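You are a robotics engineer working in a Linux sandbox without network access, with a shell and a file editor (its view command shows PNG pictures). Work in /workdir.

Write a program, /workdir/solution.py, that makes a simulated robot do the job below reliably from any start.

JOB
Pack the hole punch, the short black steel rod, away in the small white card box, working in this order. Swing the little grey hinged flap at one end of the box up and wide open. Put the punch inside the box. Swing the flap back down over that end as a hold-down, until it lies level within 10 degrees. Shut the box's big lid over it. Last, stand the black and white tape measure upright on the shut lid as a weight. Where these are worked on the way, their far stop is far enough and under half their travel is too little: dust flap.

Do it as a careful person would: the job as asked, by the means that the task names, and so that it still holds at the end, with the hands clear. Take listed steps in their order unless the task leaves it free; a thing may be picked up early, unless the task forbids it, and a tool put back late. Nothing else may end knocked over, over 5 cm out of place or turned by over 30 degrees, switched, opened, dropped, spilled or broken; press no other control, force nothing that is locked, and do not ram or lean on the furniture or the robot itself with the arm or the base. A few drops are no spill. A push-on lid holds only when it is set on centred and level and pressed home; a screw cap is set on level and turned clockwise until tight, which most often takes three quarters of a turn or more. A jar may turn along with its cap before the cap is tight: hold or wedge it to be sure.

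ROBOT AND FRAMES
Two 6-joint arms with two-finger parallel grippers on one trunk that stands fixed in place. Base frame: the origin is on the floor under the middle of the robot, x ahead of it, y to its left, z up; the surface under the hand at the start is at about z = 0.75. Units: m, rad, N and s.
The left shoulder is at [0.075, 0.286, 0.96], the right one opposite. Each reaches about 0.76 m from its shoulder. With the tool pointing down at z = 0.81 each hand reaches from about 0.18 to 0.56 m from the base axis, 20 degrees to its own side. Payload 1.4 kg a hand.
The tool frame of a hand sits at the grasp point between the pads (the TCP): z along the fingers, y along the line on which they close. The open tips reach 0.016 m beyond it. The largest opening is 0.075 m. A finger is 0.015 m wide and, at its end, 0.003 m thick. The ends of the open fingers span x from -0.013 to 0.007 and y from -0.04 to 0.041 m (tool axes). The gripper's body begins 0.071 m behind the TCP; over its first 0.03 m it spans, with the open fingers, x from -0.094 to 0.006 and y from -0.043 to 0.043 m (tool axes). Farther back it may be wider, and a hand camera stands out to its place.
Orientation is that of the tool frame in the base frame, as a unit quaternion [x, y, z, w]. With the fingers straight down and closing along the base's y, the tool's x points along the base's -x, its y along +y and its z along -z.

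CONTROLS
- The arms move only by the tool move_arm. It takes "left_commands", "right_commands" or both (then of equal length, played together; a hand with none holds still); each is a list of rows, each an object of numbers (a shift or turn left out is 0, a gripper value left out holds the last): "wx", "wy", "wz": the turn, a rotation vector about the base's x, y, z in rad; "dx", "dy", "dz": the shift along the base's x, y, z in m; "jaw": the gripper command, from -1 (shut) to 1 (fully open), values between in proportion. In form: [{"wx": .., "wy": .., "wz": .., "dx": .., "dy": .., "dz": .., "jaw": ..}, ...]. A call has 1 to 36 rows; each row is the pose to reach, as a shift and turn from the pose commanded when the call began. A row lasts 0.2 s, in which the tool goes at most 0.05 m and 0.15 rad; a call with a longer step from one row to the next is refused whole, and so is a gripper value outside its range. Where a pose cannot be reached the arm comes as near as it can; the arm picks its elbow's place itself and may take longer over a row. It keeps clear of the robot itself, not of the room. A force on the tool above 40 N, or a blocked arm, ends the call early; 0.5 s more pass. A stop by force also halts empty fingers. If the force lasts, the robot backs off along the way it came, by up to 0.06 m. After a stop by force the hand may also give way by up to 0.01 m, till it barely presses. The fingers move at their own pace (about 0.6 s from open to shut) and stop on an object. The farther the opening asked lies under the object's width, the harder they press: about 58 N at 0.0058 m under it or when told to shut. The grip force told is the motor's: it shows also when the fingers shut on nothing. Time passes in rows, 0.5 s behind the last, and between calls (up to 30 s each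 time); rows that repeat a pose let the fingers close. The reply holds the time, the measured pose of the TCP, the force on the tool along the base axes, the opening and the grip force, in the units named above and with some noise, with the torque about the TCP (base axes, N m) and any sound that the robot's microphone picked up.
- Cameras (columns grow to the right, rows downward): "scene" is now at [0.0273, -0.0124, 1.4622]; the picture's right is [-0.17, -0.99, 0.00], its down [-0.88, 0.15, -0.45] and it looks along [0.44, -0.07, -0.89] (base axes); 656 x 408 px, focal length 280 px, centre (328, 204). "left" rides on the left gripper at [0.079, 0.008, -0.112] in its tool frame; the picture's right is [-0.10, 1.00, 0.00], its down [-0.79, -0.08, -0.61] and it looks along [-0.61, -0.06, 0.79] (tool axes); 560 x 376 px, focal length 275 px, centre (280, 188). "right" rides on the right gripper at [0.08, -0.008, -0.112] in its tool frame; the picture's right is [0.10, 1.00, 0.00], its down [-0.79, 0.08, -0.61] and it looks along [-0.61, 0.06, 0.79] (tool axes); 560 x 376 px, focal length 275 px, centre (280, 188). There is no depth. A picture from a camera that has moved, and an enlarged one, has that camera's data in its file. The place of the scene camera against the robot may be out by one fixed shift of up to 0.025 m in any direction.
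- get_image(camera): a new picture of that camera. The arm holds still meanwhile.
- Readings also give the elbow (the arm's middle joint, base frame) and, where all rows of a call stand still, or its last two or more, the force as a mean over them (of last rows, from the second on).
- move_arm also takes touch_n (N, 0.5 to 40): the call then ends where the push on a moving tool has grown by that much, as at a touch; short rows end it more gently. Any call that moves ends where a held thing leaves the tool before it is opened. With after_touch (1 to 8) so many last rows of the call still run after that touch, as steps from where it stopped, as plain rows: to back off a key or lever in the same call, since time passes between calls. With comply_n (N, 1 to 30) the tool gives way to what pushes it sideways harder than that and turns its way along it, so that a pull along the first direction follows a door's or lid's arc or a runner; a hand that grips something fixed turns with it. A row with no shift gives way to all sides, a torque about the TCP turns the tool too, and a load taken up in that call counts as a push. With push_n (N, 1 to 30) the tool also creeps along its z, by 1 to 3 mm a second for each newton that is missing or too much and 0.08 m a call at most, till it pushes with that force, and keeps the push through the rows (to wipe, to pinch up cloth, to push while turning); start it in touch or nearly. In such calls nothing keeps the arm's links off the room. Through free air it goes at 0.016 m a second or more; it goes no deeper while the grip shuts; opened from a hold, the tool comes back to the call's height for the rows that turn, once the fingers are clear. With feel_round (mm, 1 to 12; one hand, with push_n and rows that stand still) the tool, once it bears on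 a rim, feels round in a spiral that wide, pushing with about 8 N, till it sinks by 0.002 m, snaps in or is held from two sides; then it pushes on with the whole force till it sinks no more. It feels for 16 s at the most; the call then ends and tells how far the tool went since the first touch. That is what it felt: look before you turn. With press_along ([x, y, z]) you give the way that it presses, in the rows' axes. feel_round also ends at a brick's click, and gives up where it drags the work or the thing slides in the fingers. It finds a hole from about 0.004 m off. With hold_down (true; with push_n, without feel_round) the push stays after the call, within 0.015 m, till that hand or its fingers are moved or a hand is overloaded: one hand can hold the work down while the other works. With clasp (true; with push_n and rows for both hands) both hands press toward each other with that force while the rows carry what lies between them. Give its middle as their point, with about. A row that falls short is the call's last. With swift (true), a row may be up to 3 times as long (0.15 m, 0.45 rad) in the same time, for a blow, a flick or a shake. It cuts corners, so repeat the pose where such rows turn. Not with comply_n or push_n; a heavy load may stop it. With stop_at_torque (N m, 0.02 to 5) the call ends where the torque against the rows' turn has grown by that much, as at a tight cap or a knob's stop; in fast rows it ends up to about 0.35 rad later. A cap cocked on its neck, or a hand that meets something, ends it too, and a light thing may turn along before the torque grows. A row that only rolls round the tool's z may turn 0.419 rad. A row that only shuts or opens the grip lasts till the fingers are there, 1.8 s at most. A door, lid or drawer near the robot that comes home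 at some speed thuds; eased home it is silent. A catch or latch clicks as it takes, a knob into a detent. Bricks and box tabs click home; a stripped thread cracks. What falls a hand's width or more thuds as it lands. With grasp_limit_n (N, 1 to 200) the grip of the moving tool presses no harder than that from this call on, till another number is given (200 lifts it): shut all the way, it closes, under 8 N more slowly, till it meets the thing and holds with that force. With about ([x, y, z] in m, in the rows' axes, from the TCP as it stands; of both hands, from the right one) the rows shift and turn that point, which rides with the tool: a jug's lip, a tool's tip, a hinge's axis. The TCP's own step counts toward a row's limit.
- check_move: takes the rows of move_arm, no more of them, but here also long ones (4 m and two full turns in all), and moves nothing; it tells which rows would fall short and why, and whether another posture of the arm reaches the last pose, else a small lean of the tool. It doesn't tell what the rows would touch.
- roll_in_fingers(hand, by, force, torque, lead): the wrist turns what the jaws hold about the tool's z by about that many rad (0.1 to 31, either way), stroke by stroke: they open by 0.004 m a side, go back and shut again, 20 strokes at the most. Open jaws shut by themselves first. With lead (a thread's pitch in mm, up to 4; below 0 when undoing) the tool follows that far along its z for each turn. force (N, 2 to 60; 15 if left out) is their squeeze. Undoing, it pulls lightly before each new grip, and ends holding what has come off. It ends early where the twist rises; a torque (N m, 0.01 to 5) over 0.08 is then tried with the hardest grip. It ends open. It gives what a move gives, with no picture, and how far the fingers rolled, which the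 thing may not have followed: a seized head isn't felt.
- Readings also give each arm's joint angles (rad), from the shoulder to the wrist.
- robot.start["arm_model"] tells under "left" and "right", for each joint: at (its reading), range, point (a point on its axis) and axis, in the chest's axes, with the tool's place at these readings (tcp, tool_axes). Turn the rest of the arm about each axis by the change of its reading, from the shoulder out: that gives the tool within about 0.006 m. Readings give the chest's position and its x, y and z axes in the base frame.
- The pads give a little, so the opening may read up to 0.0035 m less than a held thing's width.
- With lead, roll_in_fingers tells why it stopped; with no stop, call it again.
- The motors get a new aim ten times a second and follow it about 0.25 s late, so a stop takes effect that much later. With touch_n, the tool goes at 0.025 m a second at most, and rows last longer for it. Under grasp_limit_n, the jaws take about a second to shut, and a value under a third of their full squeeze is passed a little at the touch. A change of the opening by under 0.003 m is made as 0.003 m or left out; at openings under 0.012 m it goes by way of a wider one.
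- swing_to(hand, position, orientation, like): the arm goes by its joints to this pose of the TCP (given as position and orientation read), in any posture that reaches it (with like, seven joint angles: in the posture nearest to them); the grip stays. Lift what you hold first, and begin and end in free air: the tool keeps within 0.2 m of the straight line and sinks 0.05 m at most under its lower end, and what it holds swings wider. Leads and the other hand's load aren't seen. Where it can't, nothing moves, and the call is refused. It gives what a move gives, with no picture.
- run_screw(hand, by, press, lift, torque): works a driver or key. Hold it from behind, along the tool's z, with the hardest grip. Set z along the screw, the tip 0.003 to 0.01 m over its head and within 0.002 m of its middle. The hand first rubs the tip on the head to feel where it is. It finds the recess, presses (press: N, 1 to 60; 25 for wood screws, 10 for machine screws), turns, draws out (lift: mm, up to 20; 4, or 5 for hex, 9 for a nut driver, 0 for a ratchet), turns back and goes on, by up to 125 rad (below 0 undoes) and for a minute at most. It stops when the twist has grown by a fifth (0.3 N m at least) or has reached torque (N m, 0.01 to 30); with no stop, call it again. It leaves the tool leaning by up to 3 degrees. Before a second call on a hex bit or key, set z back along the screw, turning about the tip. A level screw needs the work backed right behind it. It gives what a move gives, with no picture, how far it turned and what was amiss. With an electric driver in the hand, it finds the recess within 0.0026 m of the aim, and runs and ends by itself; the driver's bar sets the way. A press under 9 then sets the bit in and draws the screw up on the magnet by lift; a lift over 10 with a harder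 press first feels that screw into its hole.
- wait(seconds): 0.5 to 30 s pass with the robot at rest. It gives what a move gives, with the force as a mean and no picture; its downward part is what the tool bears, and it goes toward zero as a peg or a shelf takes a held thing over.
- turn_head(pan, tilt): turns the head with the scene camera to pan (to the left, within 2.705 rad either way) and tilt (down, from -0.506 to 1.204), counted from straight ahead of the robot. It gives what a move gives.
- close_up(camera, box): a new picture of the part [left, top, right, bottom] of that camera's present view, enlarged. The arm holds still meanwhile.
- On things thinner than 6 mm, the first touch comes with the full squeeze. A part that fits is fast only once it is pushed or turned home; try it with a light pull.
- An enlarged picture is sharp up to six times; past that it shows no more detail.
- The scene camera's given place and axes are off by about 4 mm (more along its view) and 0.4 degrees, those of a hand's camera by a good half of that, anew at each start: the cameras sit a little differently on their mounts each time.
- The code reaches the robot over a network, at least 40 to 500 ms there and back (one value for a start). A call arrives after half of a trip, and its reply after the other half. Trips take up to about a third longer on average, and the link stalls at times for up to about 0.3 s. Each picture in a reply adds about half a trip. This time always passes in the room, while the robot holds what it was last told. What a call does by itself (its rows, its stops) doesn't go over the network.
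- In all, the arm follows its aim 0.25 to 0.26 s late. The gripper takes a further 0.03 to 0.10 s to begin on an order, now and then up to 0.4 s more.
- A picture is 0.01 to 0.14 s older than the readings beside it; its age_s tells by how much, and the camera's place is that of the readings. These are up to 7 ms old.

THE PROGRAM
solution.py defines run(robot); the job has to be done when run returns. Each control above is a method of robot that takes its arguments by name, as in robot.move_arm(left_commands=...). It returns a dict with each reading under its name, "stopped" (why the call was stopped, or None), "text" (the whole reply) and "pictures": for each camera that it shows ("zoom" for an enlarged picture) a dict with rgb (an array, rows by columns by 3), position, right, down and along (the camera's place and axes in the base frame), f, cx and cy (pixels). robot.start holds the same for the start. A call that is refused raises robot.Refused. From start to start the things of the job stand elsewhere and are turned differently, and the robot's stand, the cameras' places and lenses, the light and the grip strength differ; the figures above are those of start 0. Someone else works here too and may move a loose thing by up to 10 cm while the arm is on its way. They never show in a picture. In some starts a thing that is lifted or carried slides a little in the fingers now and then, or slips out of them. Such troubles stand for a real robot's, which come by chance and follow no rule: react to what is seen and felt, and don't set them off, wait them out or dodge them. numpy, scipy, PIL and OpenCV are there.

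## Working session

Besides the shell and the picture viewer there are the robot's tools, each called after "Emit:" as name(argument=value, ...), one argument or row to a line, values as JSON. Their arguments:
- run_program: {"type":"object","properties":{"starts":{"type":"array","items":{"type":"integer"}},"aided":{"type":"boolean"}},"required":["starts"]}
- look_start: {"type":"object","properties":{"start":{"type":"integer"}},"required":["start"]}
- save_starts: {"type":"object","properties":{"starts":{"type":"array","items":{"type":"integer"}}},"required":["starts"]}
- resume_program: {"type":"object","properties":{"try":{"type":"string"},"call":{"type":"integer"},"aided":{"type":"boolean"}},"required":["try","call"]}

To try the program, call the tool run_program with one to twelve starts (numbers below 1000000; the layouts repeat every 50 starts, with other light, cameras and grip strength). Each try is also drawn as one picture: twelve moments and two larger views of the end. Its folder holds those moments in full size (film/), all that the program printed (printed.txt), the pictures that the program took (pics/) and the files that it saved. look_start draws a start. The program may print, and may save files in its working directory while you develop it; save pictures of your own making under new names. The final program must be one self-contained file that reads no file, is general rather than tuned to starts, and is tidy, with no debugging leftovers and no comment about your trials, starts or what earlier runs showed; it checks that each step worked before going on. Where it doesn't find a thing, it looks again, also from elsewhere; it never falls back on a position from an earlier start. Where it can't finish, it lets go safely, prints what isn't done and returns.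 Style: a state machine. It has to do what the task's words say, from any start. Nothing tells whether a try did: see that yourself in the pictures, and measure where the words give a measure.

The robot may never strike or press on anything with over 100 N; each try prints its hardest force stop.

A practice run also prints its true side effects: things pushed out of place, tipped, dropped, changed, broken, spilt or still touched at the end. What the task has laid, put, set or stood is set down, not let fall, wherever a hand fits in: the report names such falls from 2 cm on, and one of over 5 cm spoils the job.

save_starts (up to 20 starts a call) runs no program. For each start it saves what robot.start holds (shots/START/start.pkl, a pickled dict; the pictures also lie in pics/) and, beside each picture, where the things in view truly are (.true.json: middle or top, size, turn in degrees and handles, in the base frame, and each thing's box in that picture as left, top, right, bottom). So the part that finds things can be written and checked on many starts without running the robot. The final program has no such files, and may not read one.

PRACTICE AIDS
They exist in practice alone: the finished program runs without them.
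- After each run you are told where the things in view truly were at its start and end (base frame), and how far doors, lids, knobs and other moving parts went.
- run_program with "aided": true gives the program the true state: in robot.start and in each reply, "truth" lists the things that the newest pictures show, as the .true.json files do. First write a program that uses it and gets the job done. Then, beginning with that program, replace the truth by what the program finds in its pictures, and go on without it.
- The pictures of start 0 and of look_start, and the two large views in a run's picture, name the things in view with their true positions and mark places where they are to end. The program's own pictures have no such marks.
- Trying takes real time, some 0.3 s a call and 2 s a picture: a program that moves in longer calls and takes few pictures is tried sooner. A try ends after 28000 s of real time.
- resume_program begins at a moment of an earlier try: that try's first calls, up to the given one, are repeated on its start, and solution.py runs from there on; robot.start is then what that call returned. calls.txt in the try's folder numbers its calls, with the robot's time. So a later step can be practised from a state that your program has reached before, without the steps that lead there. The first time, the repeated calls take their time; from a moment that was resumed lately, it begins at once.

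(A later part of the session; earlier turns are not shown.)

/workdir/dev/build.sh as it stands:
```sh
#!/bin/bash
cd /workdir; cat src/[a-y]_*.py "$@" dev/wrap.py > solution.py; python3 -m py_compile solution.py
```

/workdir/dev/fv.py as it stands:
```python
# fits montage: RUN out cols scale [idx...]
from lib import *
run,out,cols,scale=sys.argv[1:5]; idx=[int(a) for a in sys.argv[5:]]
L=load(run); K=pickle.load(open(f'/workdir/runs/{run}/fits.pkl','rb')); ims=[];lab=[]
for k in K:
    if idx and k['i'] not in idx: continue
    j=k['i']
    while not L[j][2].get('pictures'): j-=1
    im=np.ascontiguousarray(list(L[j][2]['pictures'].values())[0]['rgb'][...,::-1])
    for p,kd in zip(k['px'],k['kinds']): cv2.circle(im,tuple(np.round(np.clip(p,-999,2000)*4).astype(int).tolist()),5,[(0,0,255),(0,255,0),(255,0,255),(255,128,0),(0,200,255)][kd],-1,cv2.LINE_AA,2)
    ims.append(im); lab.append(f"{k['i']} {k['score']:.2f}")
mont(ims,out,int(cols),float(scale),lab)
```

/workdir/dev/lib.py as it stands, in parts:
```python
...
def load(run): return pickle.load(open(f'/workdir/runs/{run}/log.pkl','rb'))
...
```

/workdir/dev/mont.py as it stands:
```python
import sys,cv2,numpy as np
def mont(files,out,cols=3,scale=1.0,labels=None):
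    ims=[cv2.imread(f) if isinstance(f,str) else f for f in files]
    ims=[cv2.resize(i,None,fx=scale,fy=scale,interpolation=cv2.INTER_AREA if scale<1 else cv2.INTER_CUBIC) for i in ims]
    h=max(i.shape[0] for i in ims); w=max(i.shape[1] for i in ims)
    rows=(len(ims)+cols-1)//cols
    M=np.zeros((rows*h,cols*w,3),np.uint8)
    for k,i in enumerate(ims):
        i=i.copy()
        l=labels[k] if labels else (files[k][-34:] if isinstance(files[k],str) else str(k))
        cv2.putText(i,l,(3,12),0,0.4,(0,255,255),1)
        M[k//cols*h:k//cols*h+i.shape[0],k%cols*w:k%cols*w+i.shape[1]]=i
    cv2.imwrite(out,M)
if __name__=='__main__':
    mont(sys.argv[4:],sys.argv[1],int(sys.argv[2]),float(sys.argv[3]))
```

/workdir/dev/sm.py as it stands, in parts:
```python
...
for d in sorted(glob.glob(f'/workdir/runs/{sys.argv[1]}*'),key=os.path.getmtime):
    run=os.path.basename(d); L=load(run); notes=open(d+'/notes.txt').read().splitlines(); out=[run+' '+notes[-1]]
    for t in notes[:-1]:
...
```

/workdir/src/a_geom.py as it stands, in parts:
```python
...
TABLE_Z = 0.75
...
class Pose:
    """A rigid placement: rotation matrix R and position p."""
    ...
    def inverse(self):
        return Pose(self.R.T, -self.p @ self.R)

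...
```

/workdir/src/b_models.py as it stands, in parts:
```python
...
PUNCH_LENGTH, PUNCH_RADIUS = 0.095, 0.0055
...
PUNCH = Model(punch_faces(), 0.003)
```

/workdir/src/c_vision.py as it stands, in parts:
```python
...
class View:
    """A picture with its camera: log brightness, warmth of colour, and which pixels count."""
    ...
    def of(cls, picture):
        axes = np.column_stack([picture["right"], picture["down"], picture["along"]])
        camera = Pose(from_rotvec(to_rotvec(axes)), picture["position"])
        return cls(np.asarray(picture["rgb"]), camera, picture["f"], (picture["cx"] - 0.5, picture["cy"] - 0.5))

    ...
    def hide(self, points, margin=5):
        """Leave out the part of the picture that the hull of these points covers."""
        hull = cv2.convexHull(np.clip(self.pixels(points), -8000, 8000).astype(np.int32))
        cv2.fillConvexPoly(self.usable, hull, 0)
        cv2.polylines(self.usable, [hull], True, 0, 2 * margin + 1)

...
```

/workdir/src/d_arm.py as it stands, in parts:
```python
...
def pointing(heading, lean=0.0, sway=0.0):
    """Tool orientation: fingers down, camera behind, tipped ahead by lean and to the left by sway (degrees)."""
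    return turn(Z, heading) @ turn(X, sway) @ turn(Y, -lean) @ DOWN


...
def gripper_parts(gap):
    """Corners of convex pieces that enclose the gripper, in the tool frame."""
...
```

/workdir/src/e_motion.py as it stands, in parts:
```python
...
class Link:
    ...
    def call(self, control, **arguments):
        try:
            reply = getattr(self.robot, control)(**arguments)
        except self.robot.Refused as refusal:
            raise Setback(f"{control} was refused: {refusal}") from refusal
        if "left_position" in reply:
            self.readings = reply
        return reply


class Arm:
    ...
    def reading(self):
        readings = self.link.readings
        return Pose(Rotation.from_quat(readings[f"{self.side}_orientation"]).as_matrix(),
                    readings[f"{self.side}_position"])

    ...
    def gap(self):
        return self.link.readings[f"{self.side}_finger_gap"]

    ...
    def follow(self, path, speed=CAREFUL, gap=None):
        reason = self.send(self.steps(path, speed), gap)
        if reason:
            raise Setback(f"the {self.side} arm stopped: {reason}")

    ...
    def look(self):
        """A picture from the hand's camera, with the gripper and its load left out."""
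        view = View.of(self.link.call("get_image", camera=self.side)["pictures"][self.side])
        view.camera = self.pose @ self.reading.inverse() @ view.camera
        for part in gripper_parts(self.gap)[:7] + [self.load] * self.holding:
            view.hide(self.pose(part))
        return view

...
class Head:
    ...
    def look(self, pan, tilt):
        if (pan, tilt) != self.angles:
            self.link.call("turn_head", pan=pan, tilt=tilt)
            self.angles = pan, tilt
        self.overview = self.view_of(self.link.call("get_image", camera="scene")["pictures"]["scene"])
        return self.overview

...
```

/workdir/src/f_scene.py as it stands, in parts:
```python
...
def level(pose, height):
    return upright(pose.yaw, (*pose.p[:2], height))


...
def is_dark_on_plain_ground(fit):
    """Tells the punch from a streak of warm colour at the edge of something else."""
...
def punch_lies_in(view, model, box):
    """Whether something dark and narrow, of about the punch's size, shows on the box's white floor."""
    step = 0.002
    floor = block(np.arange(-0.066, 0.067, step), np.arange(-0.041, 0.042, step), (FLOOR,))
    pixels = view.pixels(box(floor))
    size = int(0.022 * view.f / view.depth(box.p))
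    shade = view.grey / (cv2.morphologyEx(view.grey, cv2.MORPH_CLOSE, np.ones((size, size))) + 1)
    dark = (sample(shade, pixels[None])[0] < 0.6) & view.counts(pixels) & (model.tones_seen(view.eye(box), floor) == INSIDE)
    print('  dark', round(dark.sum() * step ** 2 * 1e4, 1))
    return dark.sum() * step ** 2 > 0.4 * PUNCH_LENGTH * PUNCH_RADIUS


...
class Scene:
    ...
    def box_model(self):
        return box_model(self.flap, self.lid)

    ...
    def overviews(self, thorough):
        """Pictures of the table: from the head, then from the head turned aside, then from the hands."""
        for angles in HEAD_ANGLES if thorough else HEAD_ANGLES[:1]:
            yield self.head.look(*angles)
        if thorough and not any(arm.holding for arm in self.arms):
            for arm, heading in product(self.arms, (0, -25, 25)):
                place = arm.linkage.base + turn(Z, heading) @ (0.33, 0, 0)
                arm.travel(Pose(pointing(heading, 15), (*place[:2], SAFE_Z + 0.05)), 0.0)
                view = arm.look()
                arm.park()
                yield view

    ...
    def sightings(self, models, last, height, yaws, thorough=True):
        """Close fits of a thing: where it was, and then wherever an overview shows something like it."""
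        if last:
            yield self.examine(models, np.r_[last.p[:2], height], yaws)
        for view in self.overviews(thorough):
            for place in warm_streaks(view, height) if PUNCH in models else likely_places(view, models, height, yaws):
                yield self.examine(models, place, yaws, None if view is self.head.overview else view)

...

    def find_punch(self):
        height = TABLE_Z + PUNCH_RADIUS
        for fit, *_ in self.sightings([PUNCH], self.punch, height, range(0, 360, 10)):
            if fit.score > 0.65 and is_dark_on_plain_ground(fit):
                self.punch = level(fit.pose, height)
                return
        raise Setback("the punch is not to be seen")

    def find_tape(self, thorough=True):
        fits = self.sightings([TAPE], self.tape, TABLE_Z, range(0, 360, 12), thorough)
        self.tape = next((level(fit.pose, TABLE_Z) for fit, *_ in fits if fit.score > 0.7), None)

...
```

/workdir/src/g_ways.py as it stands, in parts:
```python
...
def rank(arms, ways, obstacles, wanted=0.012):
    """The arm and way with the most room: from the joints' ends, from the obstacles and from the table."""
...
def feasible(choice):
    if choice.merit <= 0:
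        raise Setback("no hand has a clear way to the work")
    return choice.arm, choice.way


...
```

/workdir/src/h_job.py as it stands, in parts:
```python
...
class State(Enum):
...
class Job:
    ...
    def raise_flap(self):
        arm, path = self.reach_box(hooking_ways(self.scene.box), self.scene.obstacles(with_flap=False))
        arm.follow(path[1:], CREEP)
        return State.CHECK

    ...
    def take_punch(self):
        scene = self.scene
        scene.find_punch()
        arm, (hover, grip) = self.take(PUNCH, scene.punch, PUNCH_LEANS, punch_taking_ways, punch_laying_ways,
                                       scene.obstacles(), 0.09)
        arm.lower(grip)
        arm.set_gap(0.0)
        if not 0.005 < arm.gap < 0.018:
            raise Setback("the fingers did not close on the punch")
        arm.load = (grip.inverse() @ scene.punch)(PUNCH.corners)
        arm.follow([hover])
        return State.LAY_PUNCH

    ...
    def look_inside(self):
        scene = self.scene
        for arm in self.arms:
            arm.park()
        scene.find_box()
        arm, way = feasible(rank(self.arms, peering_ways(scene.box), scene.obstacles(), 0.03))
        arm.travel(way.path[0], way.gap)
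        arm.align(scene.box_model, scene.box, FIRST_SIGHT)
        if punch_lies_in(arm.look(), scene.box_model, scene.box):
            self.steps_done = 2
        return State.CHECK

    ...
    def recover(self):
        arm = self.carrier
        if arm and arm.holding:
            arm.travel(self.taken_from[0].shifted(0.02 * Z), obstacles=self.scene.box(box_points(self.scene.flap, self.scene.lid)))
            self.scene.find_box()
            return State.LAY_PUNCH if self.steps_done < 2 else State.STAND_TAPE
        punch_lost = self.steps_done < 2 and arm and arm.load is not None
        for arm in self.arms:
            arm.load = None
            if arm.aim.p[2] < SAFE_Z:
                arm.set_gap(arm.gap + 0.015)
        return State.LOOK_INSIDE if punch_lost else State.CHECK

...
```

```bash
cd /workdir && cat > dev/sub.py <<'E'
def sub(p,a,b):
    p='/workdir/src/'+p; s=open(p).read(); assert s.count(a)==1,(p,a,s.count(a)); open(p,'w').write(s.replace(a,b))
def between(p,a,b,new):
    p='/workdir/src/'+p; s=open(p).read(); i=s.index(a); j=s.index(b,i) if b else len(s); open(p,'w').write(s[:i]+new+s[j:])
E
cd dev; python3 - <<'E'
from sub import *
between('f_scene.py','    def find_punch','    def find_tape','''    def find_punch(self, thorough):
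        height = TABLE_Z + PUNCH_RADIUS
        fits = self.sightings([PUNCH], self.punch, height, range(0, 360, 10), thorough)
        self.punch = next((level(fit.pose, height) for fit, *_ in fits
                           if fit.score > 0.65 and is_dark_on_plain_ground(fit)), None)

''')
sub('f_scene.py','pointing(heading, 15), (*place','pointing(heading), (*place')
sub('h_job.py','''        scene.find_punch()
''','''        scene.find_punch(thorough=self.tries[State.LOOK_INSIDE] > 0)
        if not scene.punch:
            return State.LOOK_INSIDE
''')
between('h_job.py','''        arm.follow([hover])
        return State.LOOK_INSIDE''','        arm, way = feasible(rank(self.arms, peering','''        arm.follow([hover, outlook])
        if punch_lies_in(arm.look(), scene.box_model, scene.box):
            self.steps_done = 2
        return State.CHECK

    def look_inside(self):
        scene = self.scene
''')
sub('h_job.py','        punch_lost = self.steps_done < 2 and arm and arm.load is not None\n','')
sub('h_job.py','return State.LOOK_INSIDE if punch_lost else State.CHECK','return State.CHECK')
E
cd ..; cat > dev/t9.py <<'E'
from lib import *
for d in sorted(glob.glob('runs/01[12]*')):
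    run=os.path.basename(d); L=load(run); K=pickle.load(open(d+'/fits.pkl','rb'))
    for t in open(d+'/notes.txt'):
        if ' dark ' in t:
            i=int(t[1:t.index(']')]); k=[k for k in K if k['i']<i and k['doubt']][-1]
            v0=View.of(list(L[k['i']][2]['pictures'].values())[0]); v=View.of(list(L[i][2]['pictures'].values())[0])
            box=v0.camera@Pose(*k['cam']).inverse()@Pose(*k['pose']); side=L[i][1]['camera']; r=L[i][2]
            if side+'_position' not in r: r=L[i-1][2] if side+'_position' in L[i-1][2] else L[i-2][2]
            tool=Pose(Rotation.from_quat(r[side+'_orientation']).as_matrix(),r[side+'_position'])
            for part in gripper_parts(r[side+'_finger_gap'])[:7]: v.hide(tool(part))
            punch_lies_in(v,box_model(130,110),box)
E
python3 dev/t9.py | tr -d '\n'; dev/build.sh
```

```text
  dark 10.0  dark 9.0  dark 10.4  dark 10.6  dark 8.5  dark 9.5  dark 9.9  dark 7.9  dark 9.2  dark 9.9  dark 8.0  dark 9.8  dark 9.7  dark 1.0  dark 10.8  dark 9.3  dark 10.4  dark 10.6  dark 10.4  dark 9.6
```

```bash
cd /workdir && sed -i 's/> 0.4 \* PUNCH_LENGTH \* PUNCH_RADIUS/> 0.7 * PUNCH_LENGTH * PUNCH_RADIUS/' src/f_scene.py && dev/build.sh
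```

```text
(no output)
```

Emit:
run_program(
  starts=[33,17,18,19,20,21,22,23,24,25,28,29],
  aided=true,
)

```text
start 33: the program ran to its end; ended at 216 s after 141 calls; force stops 0; side effects: none; picture: runs/013_start33/film.png
truly, at the start (base frame, m): dust flap middle [0.537, -0.079, 0.812], turned to -0.0 degrees (shut -5.0, open 130.0); hole punch middle [0.432, -0.228, 0.756], turned 0.0 degrees; small white box top [0.523, -0.027, 0.753], turned -78.0 degrees; box lid middle [0.586, -0.013, 0.86], turned to 110.0 degrees (shut 0.0, open 150.0); tape measure middle [0.498, 0.4, 0.783], turned 170.0 degrees; small box middle [0.523, -0.027, 0.781], turned -78.0 degrees; new wrist strap middle [0.6, -0.066, 0.752]; marking pen middle [0.363, 0.4, 0.755], turned -90.0 degrees; wrist strap tab middle [0.6, 0.057, 0.753], turned -90.0 degrees; polish sponge middle [0.605, -0.34, 0.766]
truly, at the end (base frame, m): box lid middle [0.521, -0.032, 0.813], turned to -0.0 degrees (shut 0.0, open 150.0); tape measure middle [0.533, -0.031, 0.849], turned 177.0 degrees; small box middle [0.528, -0.031, 0.781], turned -78.0 degrees; marking pen middle [0.363, 0.4, 0.755], turned -90.0 degrees
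truly, parts that move: dust flap turns from -5 (shut) to 130 (open) degrees: -0 at the start, -5 to 128.3 on the way, -5 at the end; box lid turns from 0 (shut) to 150 (open) degrees: 110 at the start, -0 to 110.2 on the way, -0 at the end; pouch mouth turns from 0 (shut) to 26 (open) degrees: -0 at the start, -0 to -0 on the way, -0 at the end; strap end turns from -70 (shut) to 70 (open) degrees: -0 at the start, -0 to -0 on the way, -0 at the end; zip slider slides from 0 (shut) to 127 (open) mm: 0 at the start, 0 to 0 on the way, 0 at the end; strap end turns from -70 (shut) to 70 (open) degrees: -0 at the start, -0 to -0 on the way, -0 at the end; strap end turns from -70 (shut) to 70 (open) degrees: -0 at the start, -0 to -0 on the way, -0 at the end

start 17: the program ran to its end; ended at 216 s after 140 calls; force stops 0; side effects: none; picture: runs/013_start17/film.png
truly, at the start (base frame, m): dust flap middle [0.435, 0.004, 0.812], turned to -0.0 degrees (shut -5.0, open 130.0); hole punch middle [0.332, -0.227, 0.756], turned 0.0 degrees; small white box top [0.395, 0.041, 0.753], turned -45.0 degrees; box lid middle [0.44, 0.087, 0.86], turned to 110.0 degrees (shut 0.0, open 150.0); tape measure middle [0.367, 0.273, 0.783], turned -27.0 degrees; small box middle [0.395, 0.041, 0.781], turned -45.0 degrees; marking pen middle [0.263, 0.4, 0.755], turned -90.0 degrees; new wrist strap middle [0.5, -0.066, 0.752]; ring tab middle [0.644, 0.21, 0.753], turned 10.0 degrees; polish sponge middle [0.505, -0.34, 0.766]; leather blank middle [0.663, 0.176, 0.751], turned -90.0 degrees
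truly, at the end (base frame, m): box lid middle [0.385, 0.039, 0.813], turned to -0.0 degrees (shut 0.0, open 150.0); tape measure middle [0.39, 0.043, 0.849], turned -3.0 degrees; small box middle [0.39, 0.044, 0.781], turned -47.0 degrees; marking pen middle [0.263, 0.4, 0.755], turned -90.0 degrees; polish sponge middle [0.505, -0.34, 0.766]; strapless pouch middle [0.538, 0.508, 0.776], turned -87.0 degrees; pouch mouth middle [0.545, 0.508, 0.793], turned to -0.0 degrees (shut 0.0, open 26.0)
truly, parts that move: dust flap turns from -5 (shut) to 130 (open) degrees: -0 at the start, -5 to 130 on the way, -5 at the end; box lid turns from 0 (shut) to 150 (open) degrees: 110 at the start, -0 to 110.1 on the way, -0 at the end; pouch mouth turns from 0 (shut) to 26 (open) degrees: -0 at the start, -0 to -0 on the way, -0 at the end; strap end turns from -70 (shut) to 70 (open) degrees: -0 at the start, -0 to -0 on the way, 0 at the end; strap end turns from -70 (shut) to 70 (open) degrees: 0 at the start, 0 to 0 on the way, 0 at the end; strap end turns from -70 (shut) to 70 (open) degrees: -0 at the start, -0 to -0 on the way, -0 at the end

start 18: the program ran to its end; ended at 203 s after 133 calls; force stops 0; side effects: none; picture: runs/013_start18/film.png
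truly, at the start (base frame, m): dust flap middle [0.341, 0.06, 0.812], turned to -0.0 degrees (shut -5.0, open 130.0); hole punch middle [0.382, -0.177, 0.756], turned 0.0 degrees; small white box top [0.352, 0.113, 0.753], turned -104.0 degrees; box lid middle [0.414, 0.097, 0.86], turned to 110.0 degrees (shut 0.0, open 150.0); tape measure middle [0.467, 0.29, 0.783], turned -129.0 degrees; small box middle [0.352, 0.113, 0.781], turned -104.0 degrees; marking pen middle [0.313, 0.45, 0.755], turned -90.0 degrees; wrist strap tab middle [0.55, 0.107, 0.753], turned -90.0 degrees; new wrist strap middle [0.55, -0.016, 0.752]; strap end middle [0.55, 0.074, 0.752], turned to 0.0 degrees (shut -70.0, open 70.0); polish sponge middle [0.555, -0.29, 0.766]
truly, at the end (base frame, m): dust flap middle [0.344, 0.067, 0.811], turned to -5.0 degrees (shut -5.0, open 130.0); box lid middle [0.348, 0.122, 0.813], turned to -0.0 degrees (shut 0.0, open 150.0); tape measure middle [0.355, 0.117, 0.849], turned -180.0 degrees; small box middle [0.355, 0.12, 0.781], turned -104.0 degrees; marking pen middle [0.313, 0.45, 0.755], turned -90.0 degrees; polish sponge middle [0.555, -0.29, 0.766]
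truly, parts that move: dust flap turns from -5 (shut) to 130 (open) degrees: -0 at the start, -5 to 119.3 on the way, -5 at the end; box lid turns from 0 (shut) to 150 (open) degrees: 110 at the start, -0 to 110.2 on the way, -0 at the end; strap end turns from -70 (shut) to 70 (open) degrees: 0 at the start, 0 to 0 on the way, 0 at the end; pouch mouth turns from 0 (shut) to 26 (open) degrees: -0 at the start, -0 to -0 on the way, -0 at the end

start 19: the program ran to its end; ended at 279 s after 145 calls; force stops 0; side effects: none; picture: runs/013_start19/film.png
truly, at the start (base frame, m): dust flap middle [0.495, 0.002, 0.812], turned to -0.0 degrees (shut -5.0, open 130.0); hole punch middle [0.482, -0.228, 0.756], turned 0.0 degrees; small white box top [0.451, 0.034, 0.753], turned -39.0 degrees; box lid middle [0.491, 0.084, 0.86], turned to 110.0 degrees (shut 0.0, open 150.0); tape measure middle [0.482, 0.33, 0.783], turned 100.0 degrees; small box middle [0.451, 0.034, 0.781], turned -39.0 degrees; marking pen middle [0.413, 0.4, 0.755], turned -90.0 degrees
truly, at the end (base frame, m): small white box top [0.434, 0.046, 0.753], turned -43.0 degrees; box lid middle [0.429, 0.041, 0.813], turned to -0.0 degrees (shut 0.0, open 150.0); tape measure middle [0.431, 0.044, 0.849], turned 3.0 degrees; small box middle [0.434, 0.046, 0.781], turned -43.0 degrees; marking pen middle [0.413, 0.4, 0.755], turned -90.0 degrees
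truly, parts that move: dust flap turns from -5 (shut) to 130 (open) degrees: -0 at the start, -5 to 124.8 on the way, -5 at the end; box lid turns from 0 (shut) to 150 (open) degrees: 110 at the start, -0 to 110.1 on the way, -0 at the end; strap end turns from -70 (shut) to 70 (open) degrees: 0 at the start, 0 to 0 on the way, 0 at the end; pouch mouth turns from 0 (shut) to 26 (open) degrees: -0 at the start, -0 to -0 on the way, -0 at the end; zip slider slides from 0 (shut) to 127 (open) mm: 0 at the start, 0 to 0 on the way, 0 at the end

start 20: the program ran to its end; ended at 207 s after 130 calls; force stops 0; side effects: none; picture: runs/013_start20/film.png
truly, at the start (base frame, m): dust flap middle [0.462, -0.033, 0.812], turned to -0.0 degrees (shut -5.0, open 130.0); hole punch middle [0.382, -0.227, 0.756], turned 0.0 degrees; small white box top [0.452, 0.02, 0.753], turned -81.0 degrees; box lid middle [0.515, 0.03, 0.86], turned to 110.0 degrees (shut 0.0, open 150.0); tape measure middle [0.417, 0.213, 0.783], turned 47.0 degrees; small box middle [0.452, 0.02, 0.781], turned -81.0 degrees; marking pen middle [0.313, 0.4, 0.755], turned -90.0 degrees; new wrist strap middle [0.55, -0.066, 0.752]; polish sponge middle [0.555, -0.34, 0.766]
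truly, at the end (base frame, m): box lid middle [0.446, 0.016, 0.813], turned to -0.0 degrees (shut 0.0, open 150.0); tape measure middle [0.456, 0.019, 0.849], turned -4.0 degrees; small box middle [0.453, 0.017, 0.781], turned -80.0 degrees; marking pen middle [0.313, 0.4, 0.755], turned -90.0 degrees; polish sponge middle [0.555, -0.34, 0.766]
truly, parts that move: dust flap turns from -5 (shut) to 130 (open) degrees: -0 at the start, -5 to 128.1 on the way, -5 at the end; box lid turns from 0 (shut) to 150 (open) degrees: 110 at the start, -0 to 110.1 on the way, -0 at the end; strap end turns from -70 (shut) to 70 (open) degrees: -0 at the start, -0 to -0 on the way, -0 at the end; pouch mouth turns from 0 (shut) to 26 (open) degrees: -0 at the start, -0 to -0 on the way, -0 at the end

start 21: the program ran to its end; ended at 250 s after 139 calls; force stops 0; side effects: none; picture: runs/013_start21/film.png
truly, at the start (base frame, m): dust flap middle [0.412, -0.073, 0.812], turned to -0.0 degrees (shut -5.0, open 130.0); hole punch middle [0.382, -0.277, 0.756], turned 0.0 degrees; small white box top [0.377, -0.031, 0.753], turned -52.0 degrees; box lid middle [0.428, 0.008, 0.86], turned to 110.0 degrees (shut 0.0, open 150.0); tape measure middle [0.394, 0.168, 0.783], turned 177.0 degrees; small box middle [0.377, -0.031, 0.781], turned -52.0 degrees; new wrist strap middle [0.55, -0.116, 0.752]; polish sponge middle [0.555, -0.39, 0.766]; wrist strap tab middle [0.55, 0.007, 0.753], turned -90.0 degrees; marking pen middle [0.313, 0.35, 0.755], turned -90.0 degrees; polish tin middle [0.65, -0.41, 0.759], turned -90.0 degrees
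truly, at the end (base frame, m): box lid middle [0.365, -0.024, 0.813], turned to -0.0 degrees (shut 0.0, open 150.0); tape measure middle [0.371, -0.014, 0.849], turned -176.0 degrees; small box middle [0.371, -0.02, 0.781], turned -56.0 degrees; marking pen middle [0.313, 0.35, 0.755], turned -90.0 degrees; polish sponge middle [0.555, -0.39, 0.766]
truly, parts that move: dust flap turns from -5 (shut) to 130 (open) degrees: -0 at the start, -5 to 127.9 on the way, -5 at the end; box lid turns from 0 (shut) to 150 (open) degrees: 110 at the start, -0 to 110 on the way, -0 at the end; strap end turns from -70 (shut) to 70 (open) degrees: 0 at the start, 0 to 0 on the way, 0 at the end; pouch mouth turns from 0 (shut) to 26 (open) degrees: -0 at the start, -0 to -0 on the way, -0 at the end

start 22: the program ran to its end; ended at 221 s after 137 calls; force stops 0; side effects: none; picture: runs/013_start22/film.png
truly, at the start (base frame, m): dust flap middle [0.42, -0.038, 0.812], turned to -0.0 degrees (shut -5.0, open 130.0); hole punch middle [0.332, -0.227, 0.756], turned 0.0 degrees; small white box top [0.385, 0.003, 0.753], turned -52.0 degrees; box lid middle [0.436, 0.042, 0.86], turned to 110.0 degrees (shut 0.0, open 150.0); tape measure middle [0.322, 0.178, 0.783], turned -81.0 degrees; small box middle [0.385, 0.003, 0.781], turned -52.0 degrees; new wrist strap middle [0.5, -0.066, 0.752]; polish sponge middle [0.505, -0.34, 0.766]; marking pen middle [0.263, 0.4, 0.755], turned -90.0 degrees; polish tin middle [0.6, -0.36, 0.759], turned -90.0 degrees
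truly, at the end (base frame, m): box lid middle [0.376, 0.004, 0.813], turned to -0.0 degrees (shut 0.0, open 150.0); tape measure middle [0.379, 0.008, 0.849], turned -7.0 degrees; small box middle [0.382, 0.008, 0.781], turned -52.0 degrees; marking pen middle [0.263, 0.4, 0.755], turned -90.0 degrees; polish sponge middle [0.505, -0.34, 0.766]; strapless pouch middle [0.538, 0.508, 0.776], turned -87.0 degrees; pouch mouth middle [0.545, 0.508, 0.793], turned to -0.0 degrees (shut 0.0, open 26.0)
truly, parts that move: dust flap turns from -5 (shut) to 130 (open) degrees: -0 at the start, -5 to 127 on the way, -5 at the end; box lid turns from 0 (shut) to 150 (open) degrees: 110 at the start, -0 to 110.1 on the way, -0 at the end; pouch mouth turns from 0 (shut) to 26 (open) degrees: -0 at the start, -0 to -0 on the way, -0 at the end; strap end turns from -70 (shut) to 70 (open) degrees: -0 at the start, -0 to -0 on the way, -0 at the end

start 23: the program ran to its end; ended at 201 s after 131 calls; force stops 0; side effects: none; picture: runs/013_start23/film.png
truly, at the start (base frame, m): dust flap middle [0.427, -0.046, 0.812], turned to -0.0 degrees (shut -5.0, open 130.0); hole punch middle [0.432, -0.228, 0.756], turned 0.0 degrees; small white box top [0.41, 0.005, 0.753], turned -74.0 degrees; box lid middle [0.472, 0.023, 0.86], turned to 110.0 degrees (shut 0.0, open 150.0); tape measure middle [0.5, 0.165, 0.783], turned -29.0 degrees; small box middle [0.41, 0.005, 0.781], turned -74.0 degrees; new wrist strap middle [0.6, -0.066, 0.752]; marking pen middle [0.363, 0.4, 0.755], turned -90.0 degrees; polish sponge middle [0.605, -0.34, 0.766]
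truly, at the end (base frame, m): box lid middle [0.406, -0.001, 0.813], turned to -0.0 degrees (shut 0.0, open 150.0); tape measure middle [0.415, 0.0, 0.849], turned 1.0 degrees; small box middle [0.413, 0.001, 0.781], turned -74.0 degrees; marking pen middle [0.363, 0.4, 0.755], turned -90.0 degrees
truly, parts that move: dust flap turns from -5 (shut) to 130 (open) degrees: -0 at the start, -5 to 127.6 on the way, -5 at the end; box lid turns from 0 (shut) to 150 (open) degrees: 110 at the start, -0 to 110.1 on the way, -0 at the end; strap end turns from -70 (shut) to 70 (open) degrees: 0 at the start, 0 to 0 on the way, 0 at the end; pouch mouth turns from 0 (shut) to 26 (open) degrees: -0 at the start, -0 to -0 on the way, -0 at the end

start 24: the program ran to its end; ended at 258 s after 151 calls; force stops 0; side effects: none; picture: runs/013_start24/film.png
truly, at the start (base frame, m): dust flap middle [0.464, -0.084, 0.812], turned to -0.0 degrees (shut -5.0, open 130.0); hole punch middle [0.382, -0.277, 0.756], turned 0.0 degrees; small white box top [0.474, -0.031, 0.753], turned -103.0 degrees; box lid middle [0.536, -0.046, 0.86], turned to 110.0 degrees (shut 0.0, open 150.0); tape measure middle [0.466, 0.241, 0.783], turned 126.0 degrees; small box middle [0.474, -0.031, 0.781], turned -103.0 degrees; marking pen middle [0.313, 0.35, 0.755], turned -90.0 degrees; new wrist strap middle [0.55, -0.116, 0.752]; polish sponge middle [0.555, -0.39, 0.766]
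truly, at the end (base frame, m): box lid middle [0.47, -0.034, 0.813], turned to -0.0 degrees (shut 0.0, open 150.0); tape measure middle [0.472, -0.037, 0.849], turned -177.0 degrees; small box middle [0.477, -0.035, 0.781], turned -103.0 degrees; marking pen middle [0.313, 0.35, 0.755], turned -90.0 degrees; polish sponge middle [0.555, -0.39, 0.766]
truly, parts that move: dust flap turns from -5 (shut) to 130 (open) degrees: -0 at the start, -5 to 130 on the way, -5 at the end; box lid turns from 0 (shut) to 150 (open) degrees: 110 at the start, -0 to 110.1 on the way, -0 at the end; pouch mouth turns from 0 (shut) to 26 (open) degrees: -0 at the start, -0 to -0 on the way, -0 at the end; strap end turns from -70 (shut) to 70 (open) degrees: -0 at the start, -0 to -0 on the way, -0 at the end
[53] TAKE_PUNCH: the right arm stopped: stopped in row 2 (right hand): the held thing left the tool; the commanded pose is now the measured one

start 25: the program ran to its end; ended at 313 s after 260 calls; force stops 0; side effects: tape measure tipped; picture: runs/013_start25/film.png
truly, at the start (base frame, m): dust flap middle [0.43, -0.06, 0.812], turned to -0.0 degrees (shut -5.0, open 130.0); hole punch middle [0.482, -0.228, 0.756], turned 0.0 degrees; small white box top [0.463, -0.017, 0.753], turned -130.0 degrees; box lid middle [0.512, -0.058, 0.86], turned to 110.0 degrees (shut 0.0, open 150.0); tape measure middle [0.463, 0.188, 0.783], turned 10.0 degrees; small box middle [0.463, -0.017, 0.781], turned -130.0 degrees; marking pen middle [0.413, 0.4, 0.755], turned -90.0 degrees
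truly, at the end (base frame, m): dust flap middle [0.435, -0.054, 0.811], turned to -5.0 degrees (shut -5.0, open 130.0); small white box top [0.469, -0.012, 0.753], turned -131.0 degrees; box lid middle [0.463, -0.007, 0.813], turned to -0.0 degrees (shut 0.0, open 150.0); tape measure middle [0.496, -0.019, 0.831], turned 3.0 degrees; small box middle [0.469, -0.012, 0.781], turned -131.0 degrees; marking pen middle [0.413, 0.4, 0.755], turned -90.0 degrees
truly, parts that move: dust flap turns from -5 (shut) to 130 (open) degrees: -0 at the start, -5 to 127.4 on the way, -5 at the end; box lid turns from 0 (shut) to 150 (open) degrees: 110 at the start, -0 to 110.1 on the way, -0 at the end; strap end turns from -70 (shut) to 70 (open) degrees: 0 at the start, 0 to 0 on the way, 0 at the end; pouch mouth turns from 0 (shut) to 26 (open) degrees: -0 at the start, -0 to -0 on the way, -0 at the end
[112] STAND_TAPE: the left arm stopped: stopped in row 11 (left hand): the held thing left the tool; the commanded pose is now the measured one
[147] TAKE_TAPE: the left hand does not see the thing where it was
[183] TAKE_TAPE: the left hand does not see the thing where it was
[218] TAKE_TAPE: the left hand does not see the thing where it was
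[253] TAKE_TAPE: the left hand does not see the thing where it was
[260] Not done: stand the tape measure on the lid

start 28: the program ran to its end; ended at 216 s after 133 calls; force stops 0; side effects: none; picture: runs/013_start28/film.png
truly, at the start (base frame, m): dust flap middle [0.427, -0.093, 0.812], turned to -0.0 degrees (shut -5.0, open 130.0); hole punch middle [0.382, -0.277, 0.756], turned 0.0 degrees; small white box top [0.441, -0.041, 0.753], turned -108.0 degrees; box lid middle [0.502, -0.06, 0.86], turned to 110.0 degrees (shut 0.0, open 150.0); tape measure middle [0.367, 0.175, 0.783], turned 26.0 degrees; small box middle [0.441, -0.041, 0.781], turned -108.0 degrees; marking pen middle [0.313, 0.35, 0.755], turned -90.0 degrees; wrist strap tab middle [0.55, 0.007, 0.753], turned -90.0 degrees; new wrist strap middle [0.55, -0.116, 0.752]; polish sponge middle [0.555, -0.39, 0.766]
truly, at the end (base frame, m): box lid middle [0.436, -0.044, 0.813], turned to -0.0 degrees (shut 0.0, open 150.0); tape measure middle [0.452, -0.051, 0.849], turned -1.0 degrees; small box middle [0.443, -0.046, 0.781], turned -106.0 degrees; marking pen middle [0.313, 0.35, 0.755], turned -90.0 degrees
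truly, parts that move: dust flap turns from -5 (shut) to 130 (open) degrees: -0 at the start, -5 to 125 on the way, -5 at the end; box lid turns from 0 (shut) to 150 (open) degrees: 110 at the start, -0 to 110.1 on the way, -0 at the end; pouch mouth turns from 0 (shut) to 26 (open) degrees: -0 at the start, -0 to -0 on the way, -0 at the end; strap end turns from -70 (shut) to 70 (open) degrees: 0 at the start, 0 to 0 on the way, -0 at the end

start 29: the program ran to its end; ended at 219 s after 131 calls; force stops 0; side effects: none; picture: runs/013_start29/film.png
truly, at the start (base frame, m): dust flap middle [0.461, -0.034, 0.812], turned to -0.0 degrees (shut -5.0, open 130.0); hole punch middle [0.382, -0.177, 0.756], turned 0.0 degrees; small white box top [0.447, 0.018, 0.753], turned -78.0 degrees; box lid middle [0.51, 0.032, 0.86], turned to 110.0 degrees (shut 0.0, open 150.0); tape measure middle [0.44, 0.433, 0.783], turned -151.0 degrees; small box middle [0.447, 0.018, 0.781], turned -78.0 degrees; wrist strap tab middle [0.55, 0.107, 0.753], turned -90.0 degrees; new wrist strap middle [0.55, -0.016, 0.752]; polish sponge middle [0.555, -0.29, 0.766]; marking pen middle [0.313, 0.45, 0.755], turned -90.0 degrees
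truly, at the end (base frame, m): box lid middle [0.445, 0.012, 0.813], turned to -0.0 degrees (shut 0.0, open 150.0); tape measure middle [0.455, 0.01, 0.849], turned 180.0 degrees; small box middle [0.452, 0.014, 0.781], turned -76.0 degrees; marking pen middle [0.313, 0.45, 0.755], turned -90.0 degrees
truly, parts that move: dust flap turns from -5 (shut) to 130 (open) degrees: -0 at the start, -5 to 126.6 on the way, -5 at the end; box lid turns from 0 (shut) to 150 (open) degrees: 110 at the start, -0 to 110.1 on the way, -0 at the end; strap end turns from -70 (shut) to 70 (open) degrees: -0 at the start, -0 to -0 on the way, -0 at the end; strap end turns from -70 (shut) to 70 (open) degrees: 0 at the start, 0 to 0 on the way, 0 at the end; strap end turns from -70 (shut) to 70 (open) degrees: -0 at the start, -0 to -0 on the way, -0 at the end; pouch mouth turns from 0 (shut) to 26 (open) degrees: -0 at the start, -0 to -0 on the way, -0 at the end
```

```bash
cd /workdir && python3 dev/tl.py 013_start25 105 122 | cut -c1-260; python3 dev/tl.py 013_start24 51 58 | cut -c1-260;  python3 dev/tl.py 012_start15 51 58 | cut -c1-260; python3 dev/fv.py 013_start25 dev/a.png 3 1 117 118 119 120
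```

```text
105 l t173.9 n1 [0.47,0.186,0.859] e[-2,0,3] F[-3,1,1] g74.8/0  
106 l t174.6 n1 [0.472,0.186,0.858] e[-1,0,4] F[-2,0,1] g74.8/0  
107 l t176.2 n5 [0.475,0.186,0.799] e[3,-1,6] F[0,-1,3] g74.8/0  
108 l t177.0 n1 [0.472,0.187,0.795] e[1,-1,4] F[0,0,2] g74.8/0  
109 l t178.8 n4 [0.472,0.186,0.795] e[2,-1,4] F[1,0,2] g32.0/54   measure=([0.463,0.188,0.783],10.0,0)
110 l t180.0 n3 [0.459,0.19,0.805] e[-11,2,-16] F[-2,1,-5] g32.0/54   measure=([0.45,0.191,0.793],10.0,3)
111 l t181.0 n2 [0.471,0.187,0.823] e[-8,2,-13] F[-1,0,-4] g32.0/54   measure=([0.462,0.188,0.811],10.0,3)
   [111]  STATE STAND_TAPE
112 l t184.3 n11 [0.485,-0.012,0.913] e[1,1,4] F[3,-3,1] g0.0/38 stopped in row 11 (left hand): the held thing left the tool; the commanded pose is now the measured one {'stopped in row 11 (left hand)': 'the held thing left the tool; the commanded pose is now 
   [112] STAND_TAPE: the left arm stopped: stopped in row 11 (left hand): the held thing left the tool; the commanded pose is now the measured one
   [112]  STATE RECOVER
113 l t185.9 n4 [0.485,-0.012,0.912] e[0,0,0] F[3,-2,1] g15.0/0  
   [113]  STATE CHECK
114 l t190.5 n20 [0.2,0.469,1.026] e[1,2,0] F[4,2,3] g15.0/0  
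   [115]   examine [0.467 0.001 0.754] -130 0.89
   [115]   BOX [0.467 0.001 0.75 ] -130.3 flap None lid 0 0.89 0.7538
   [116]   examine [0.497 0.011 0.812] 3 0.52
   [117]   examine [0.497 0.011 0.812] 3 0.53
   [117]   onlid 0.56 [-0.027  0.017  0.062]
   [117]  STATE TAKE_TAPE
   [118]   examine [0.419 0.214 0.75 ] -26 0.19
   [119]   examine [0.409 0.21  0.75 ] 71 0.19
   [121]   examine [0.66  0.53  0.749] 94 0.45
   [122]   examine [0.656 0.555 0.75 ] 105 0.47
51 r t97.5 n1 [0.385,-0.281,0.768] e[2,1,1] F[0,0,0] g40.3/0  
52 r t99.3 n4 [0.385,-0.281,0.768] e[2,0,1] F[2,0,1] g9.7/56   punch=([0.384,-0.277,0.756],-3.0,88)
53 r t100.7 n2 [0.379,-0.281,0.788] e[-4,0,-5] F[0,-1,-2] g0.0/42 stopped in row 2 (right hand): the held thing left the tool; the commanded pose is now the measured one {'stopped in row 2 (right hand)': 'the held thing left the tool; the commanded pose is now
   [53] TAKE_PUNCH: the right arm stopped: stopped in row 2 (right hand): the held thing left the tool; the commanded pose is now the measured one
   [53]  STATE RECOVER
54 r t102.5 n4 [0.379,-0.282,0.787] e[0,0,0] F[0,0,1] g15.0/0  
   [54]  STATE CHECK
55 r t107.4 n21 [0.22,-0.341,1.03] e[3,1,0] F[1,-1,1] g15.0/0  
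   [56]   examine [ 0.47 -0.04  0.75] -103 0.87
   [57]   angle [(33, 130), (0, 91), (0, 88), (0, 85), (-9, 82)]
   [57]   BOX [ 0.47 -0.04  0.75] -103.3 flap 130 lid 110 0.87 0.75
   [57]  STATE TAKE_PUNCH
   [58]   examine [ 0.369 -0.284  0.755] 90 0.88
   [58]   way right 1.0 0.0
51 r t100.6 n2 [0.394,-0.175,0.771] e[2,1,1] F[1,0,1] g40.0/0  
52 r t102.6 n4 [0.392,-0.175,0.771] e[1,1,1] F[0,0,1] g9.7/58   punch=([0.387,-0.177,0.756],-6.0,88)
53 r t104.0 n3 [0.388,-0.177,0.792] e[-4,-1,-7] F[0,1,-3] g9.7/58   punch=([0.381,-0.179,0.776],-8.0,87)
   [53]  STATE LAY_PUNCH
54 r t106.9 n18 [0.422,-0.115,0.895] e[17,-160,0] F[0,1,1] g0.0/44 stopped in row 6 (right hand): the held thing left the tool; the commanded pose is now the measured one {'stopped in row 6 (right hand)': 'the held thing left the tool; the commanded pose is no
   [54] LAY_PUNCH: the right arm stopped: stopped in row 6 (right hand): the held thing left the tool; the commanded pose is now the measured one
   [54]  STATE RECOVER
55 r t108.8 n4 [0.422,-0.115,0.895] e[0,0,0] F[0,-1,0] g15.0/0  
   [55]  STATE LOOK_INSIDE
56 r t112.8 n16 [0.226,-0.343,1.036] e[2,1,0] F[4,1,4] g15.0/0  
   [57]   examine [0.399 0.047 0.75 ] -128 0.91
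   [58]   angle [(19, 127), (15, 124), (0, 109), (0, 106), (0, 103)]
   [58]   BOX [0.399 0.047 0.75 ] -127.9 flap 127 lid 110 0.91 0.75
```

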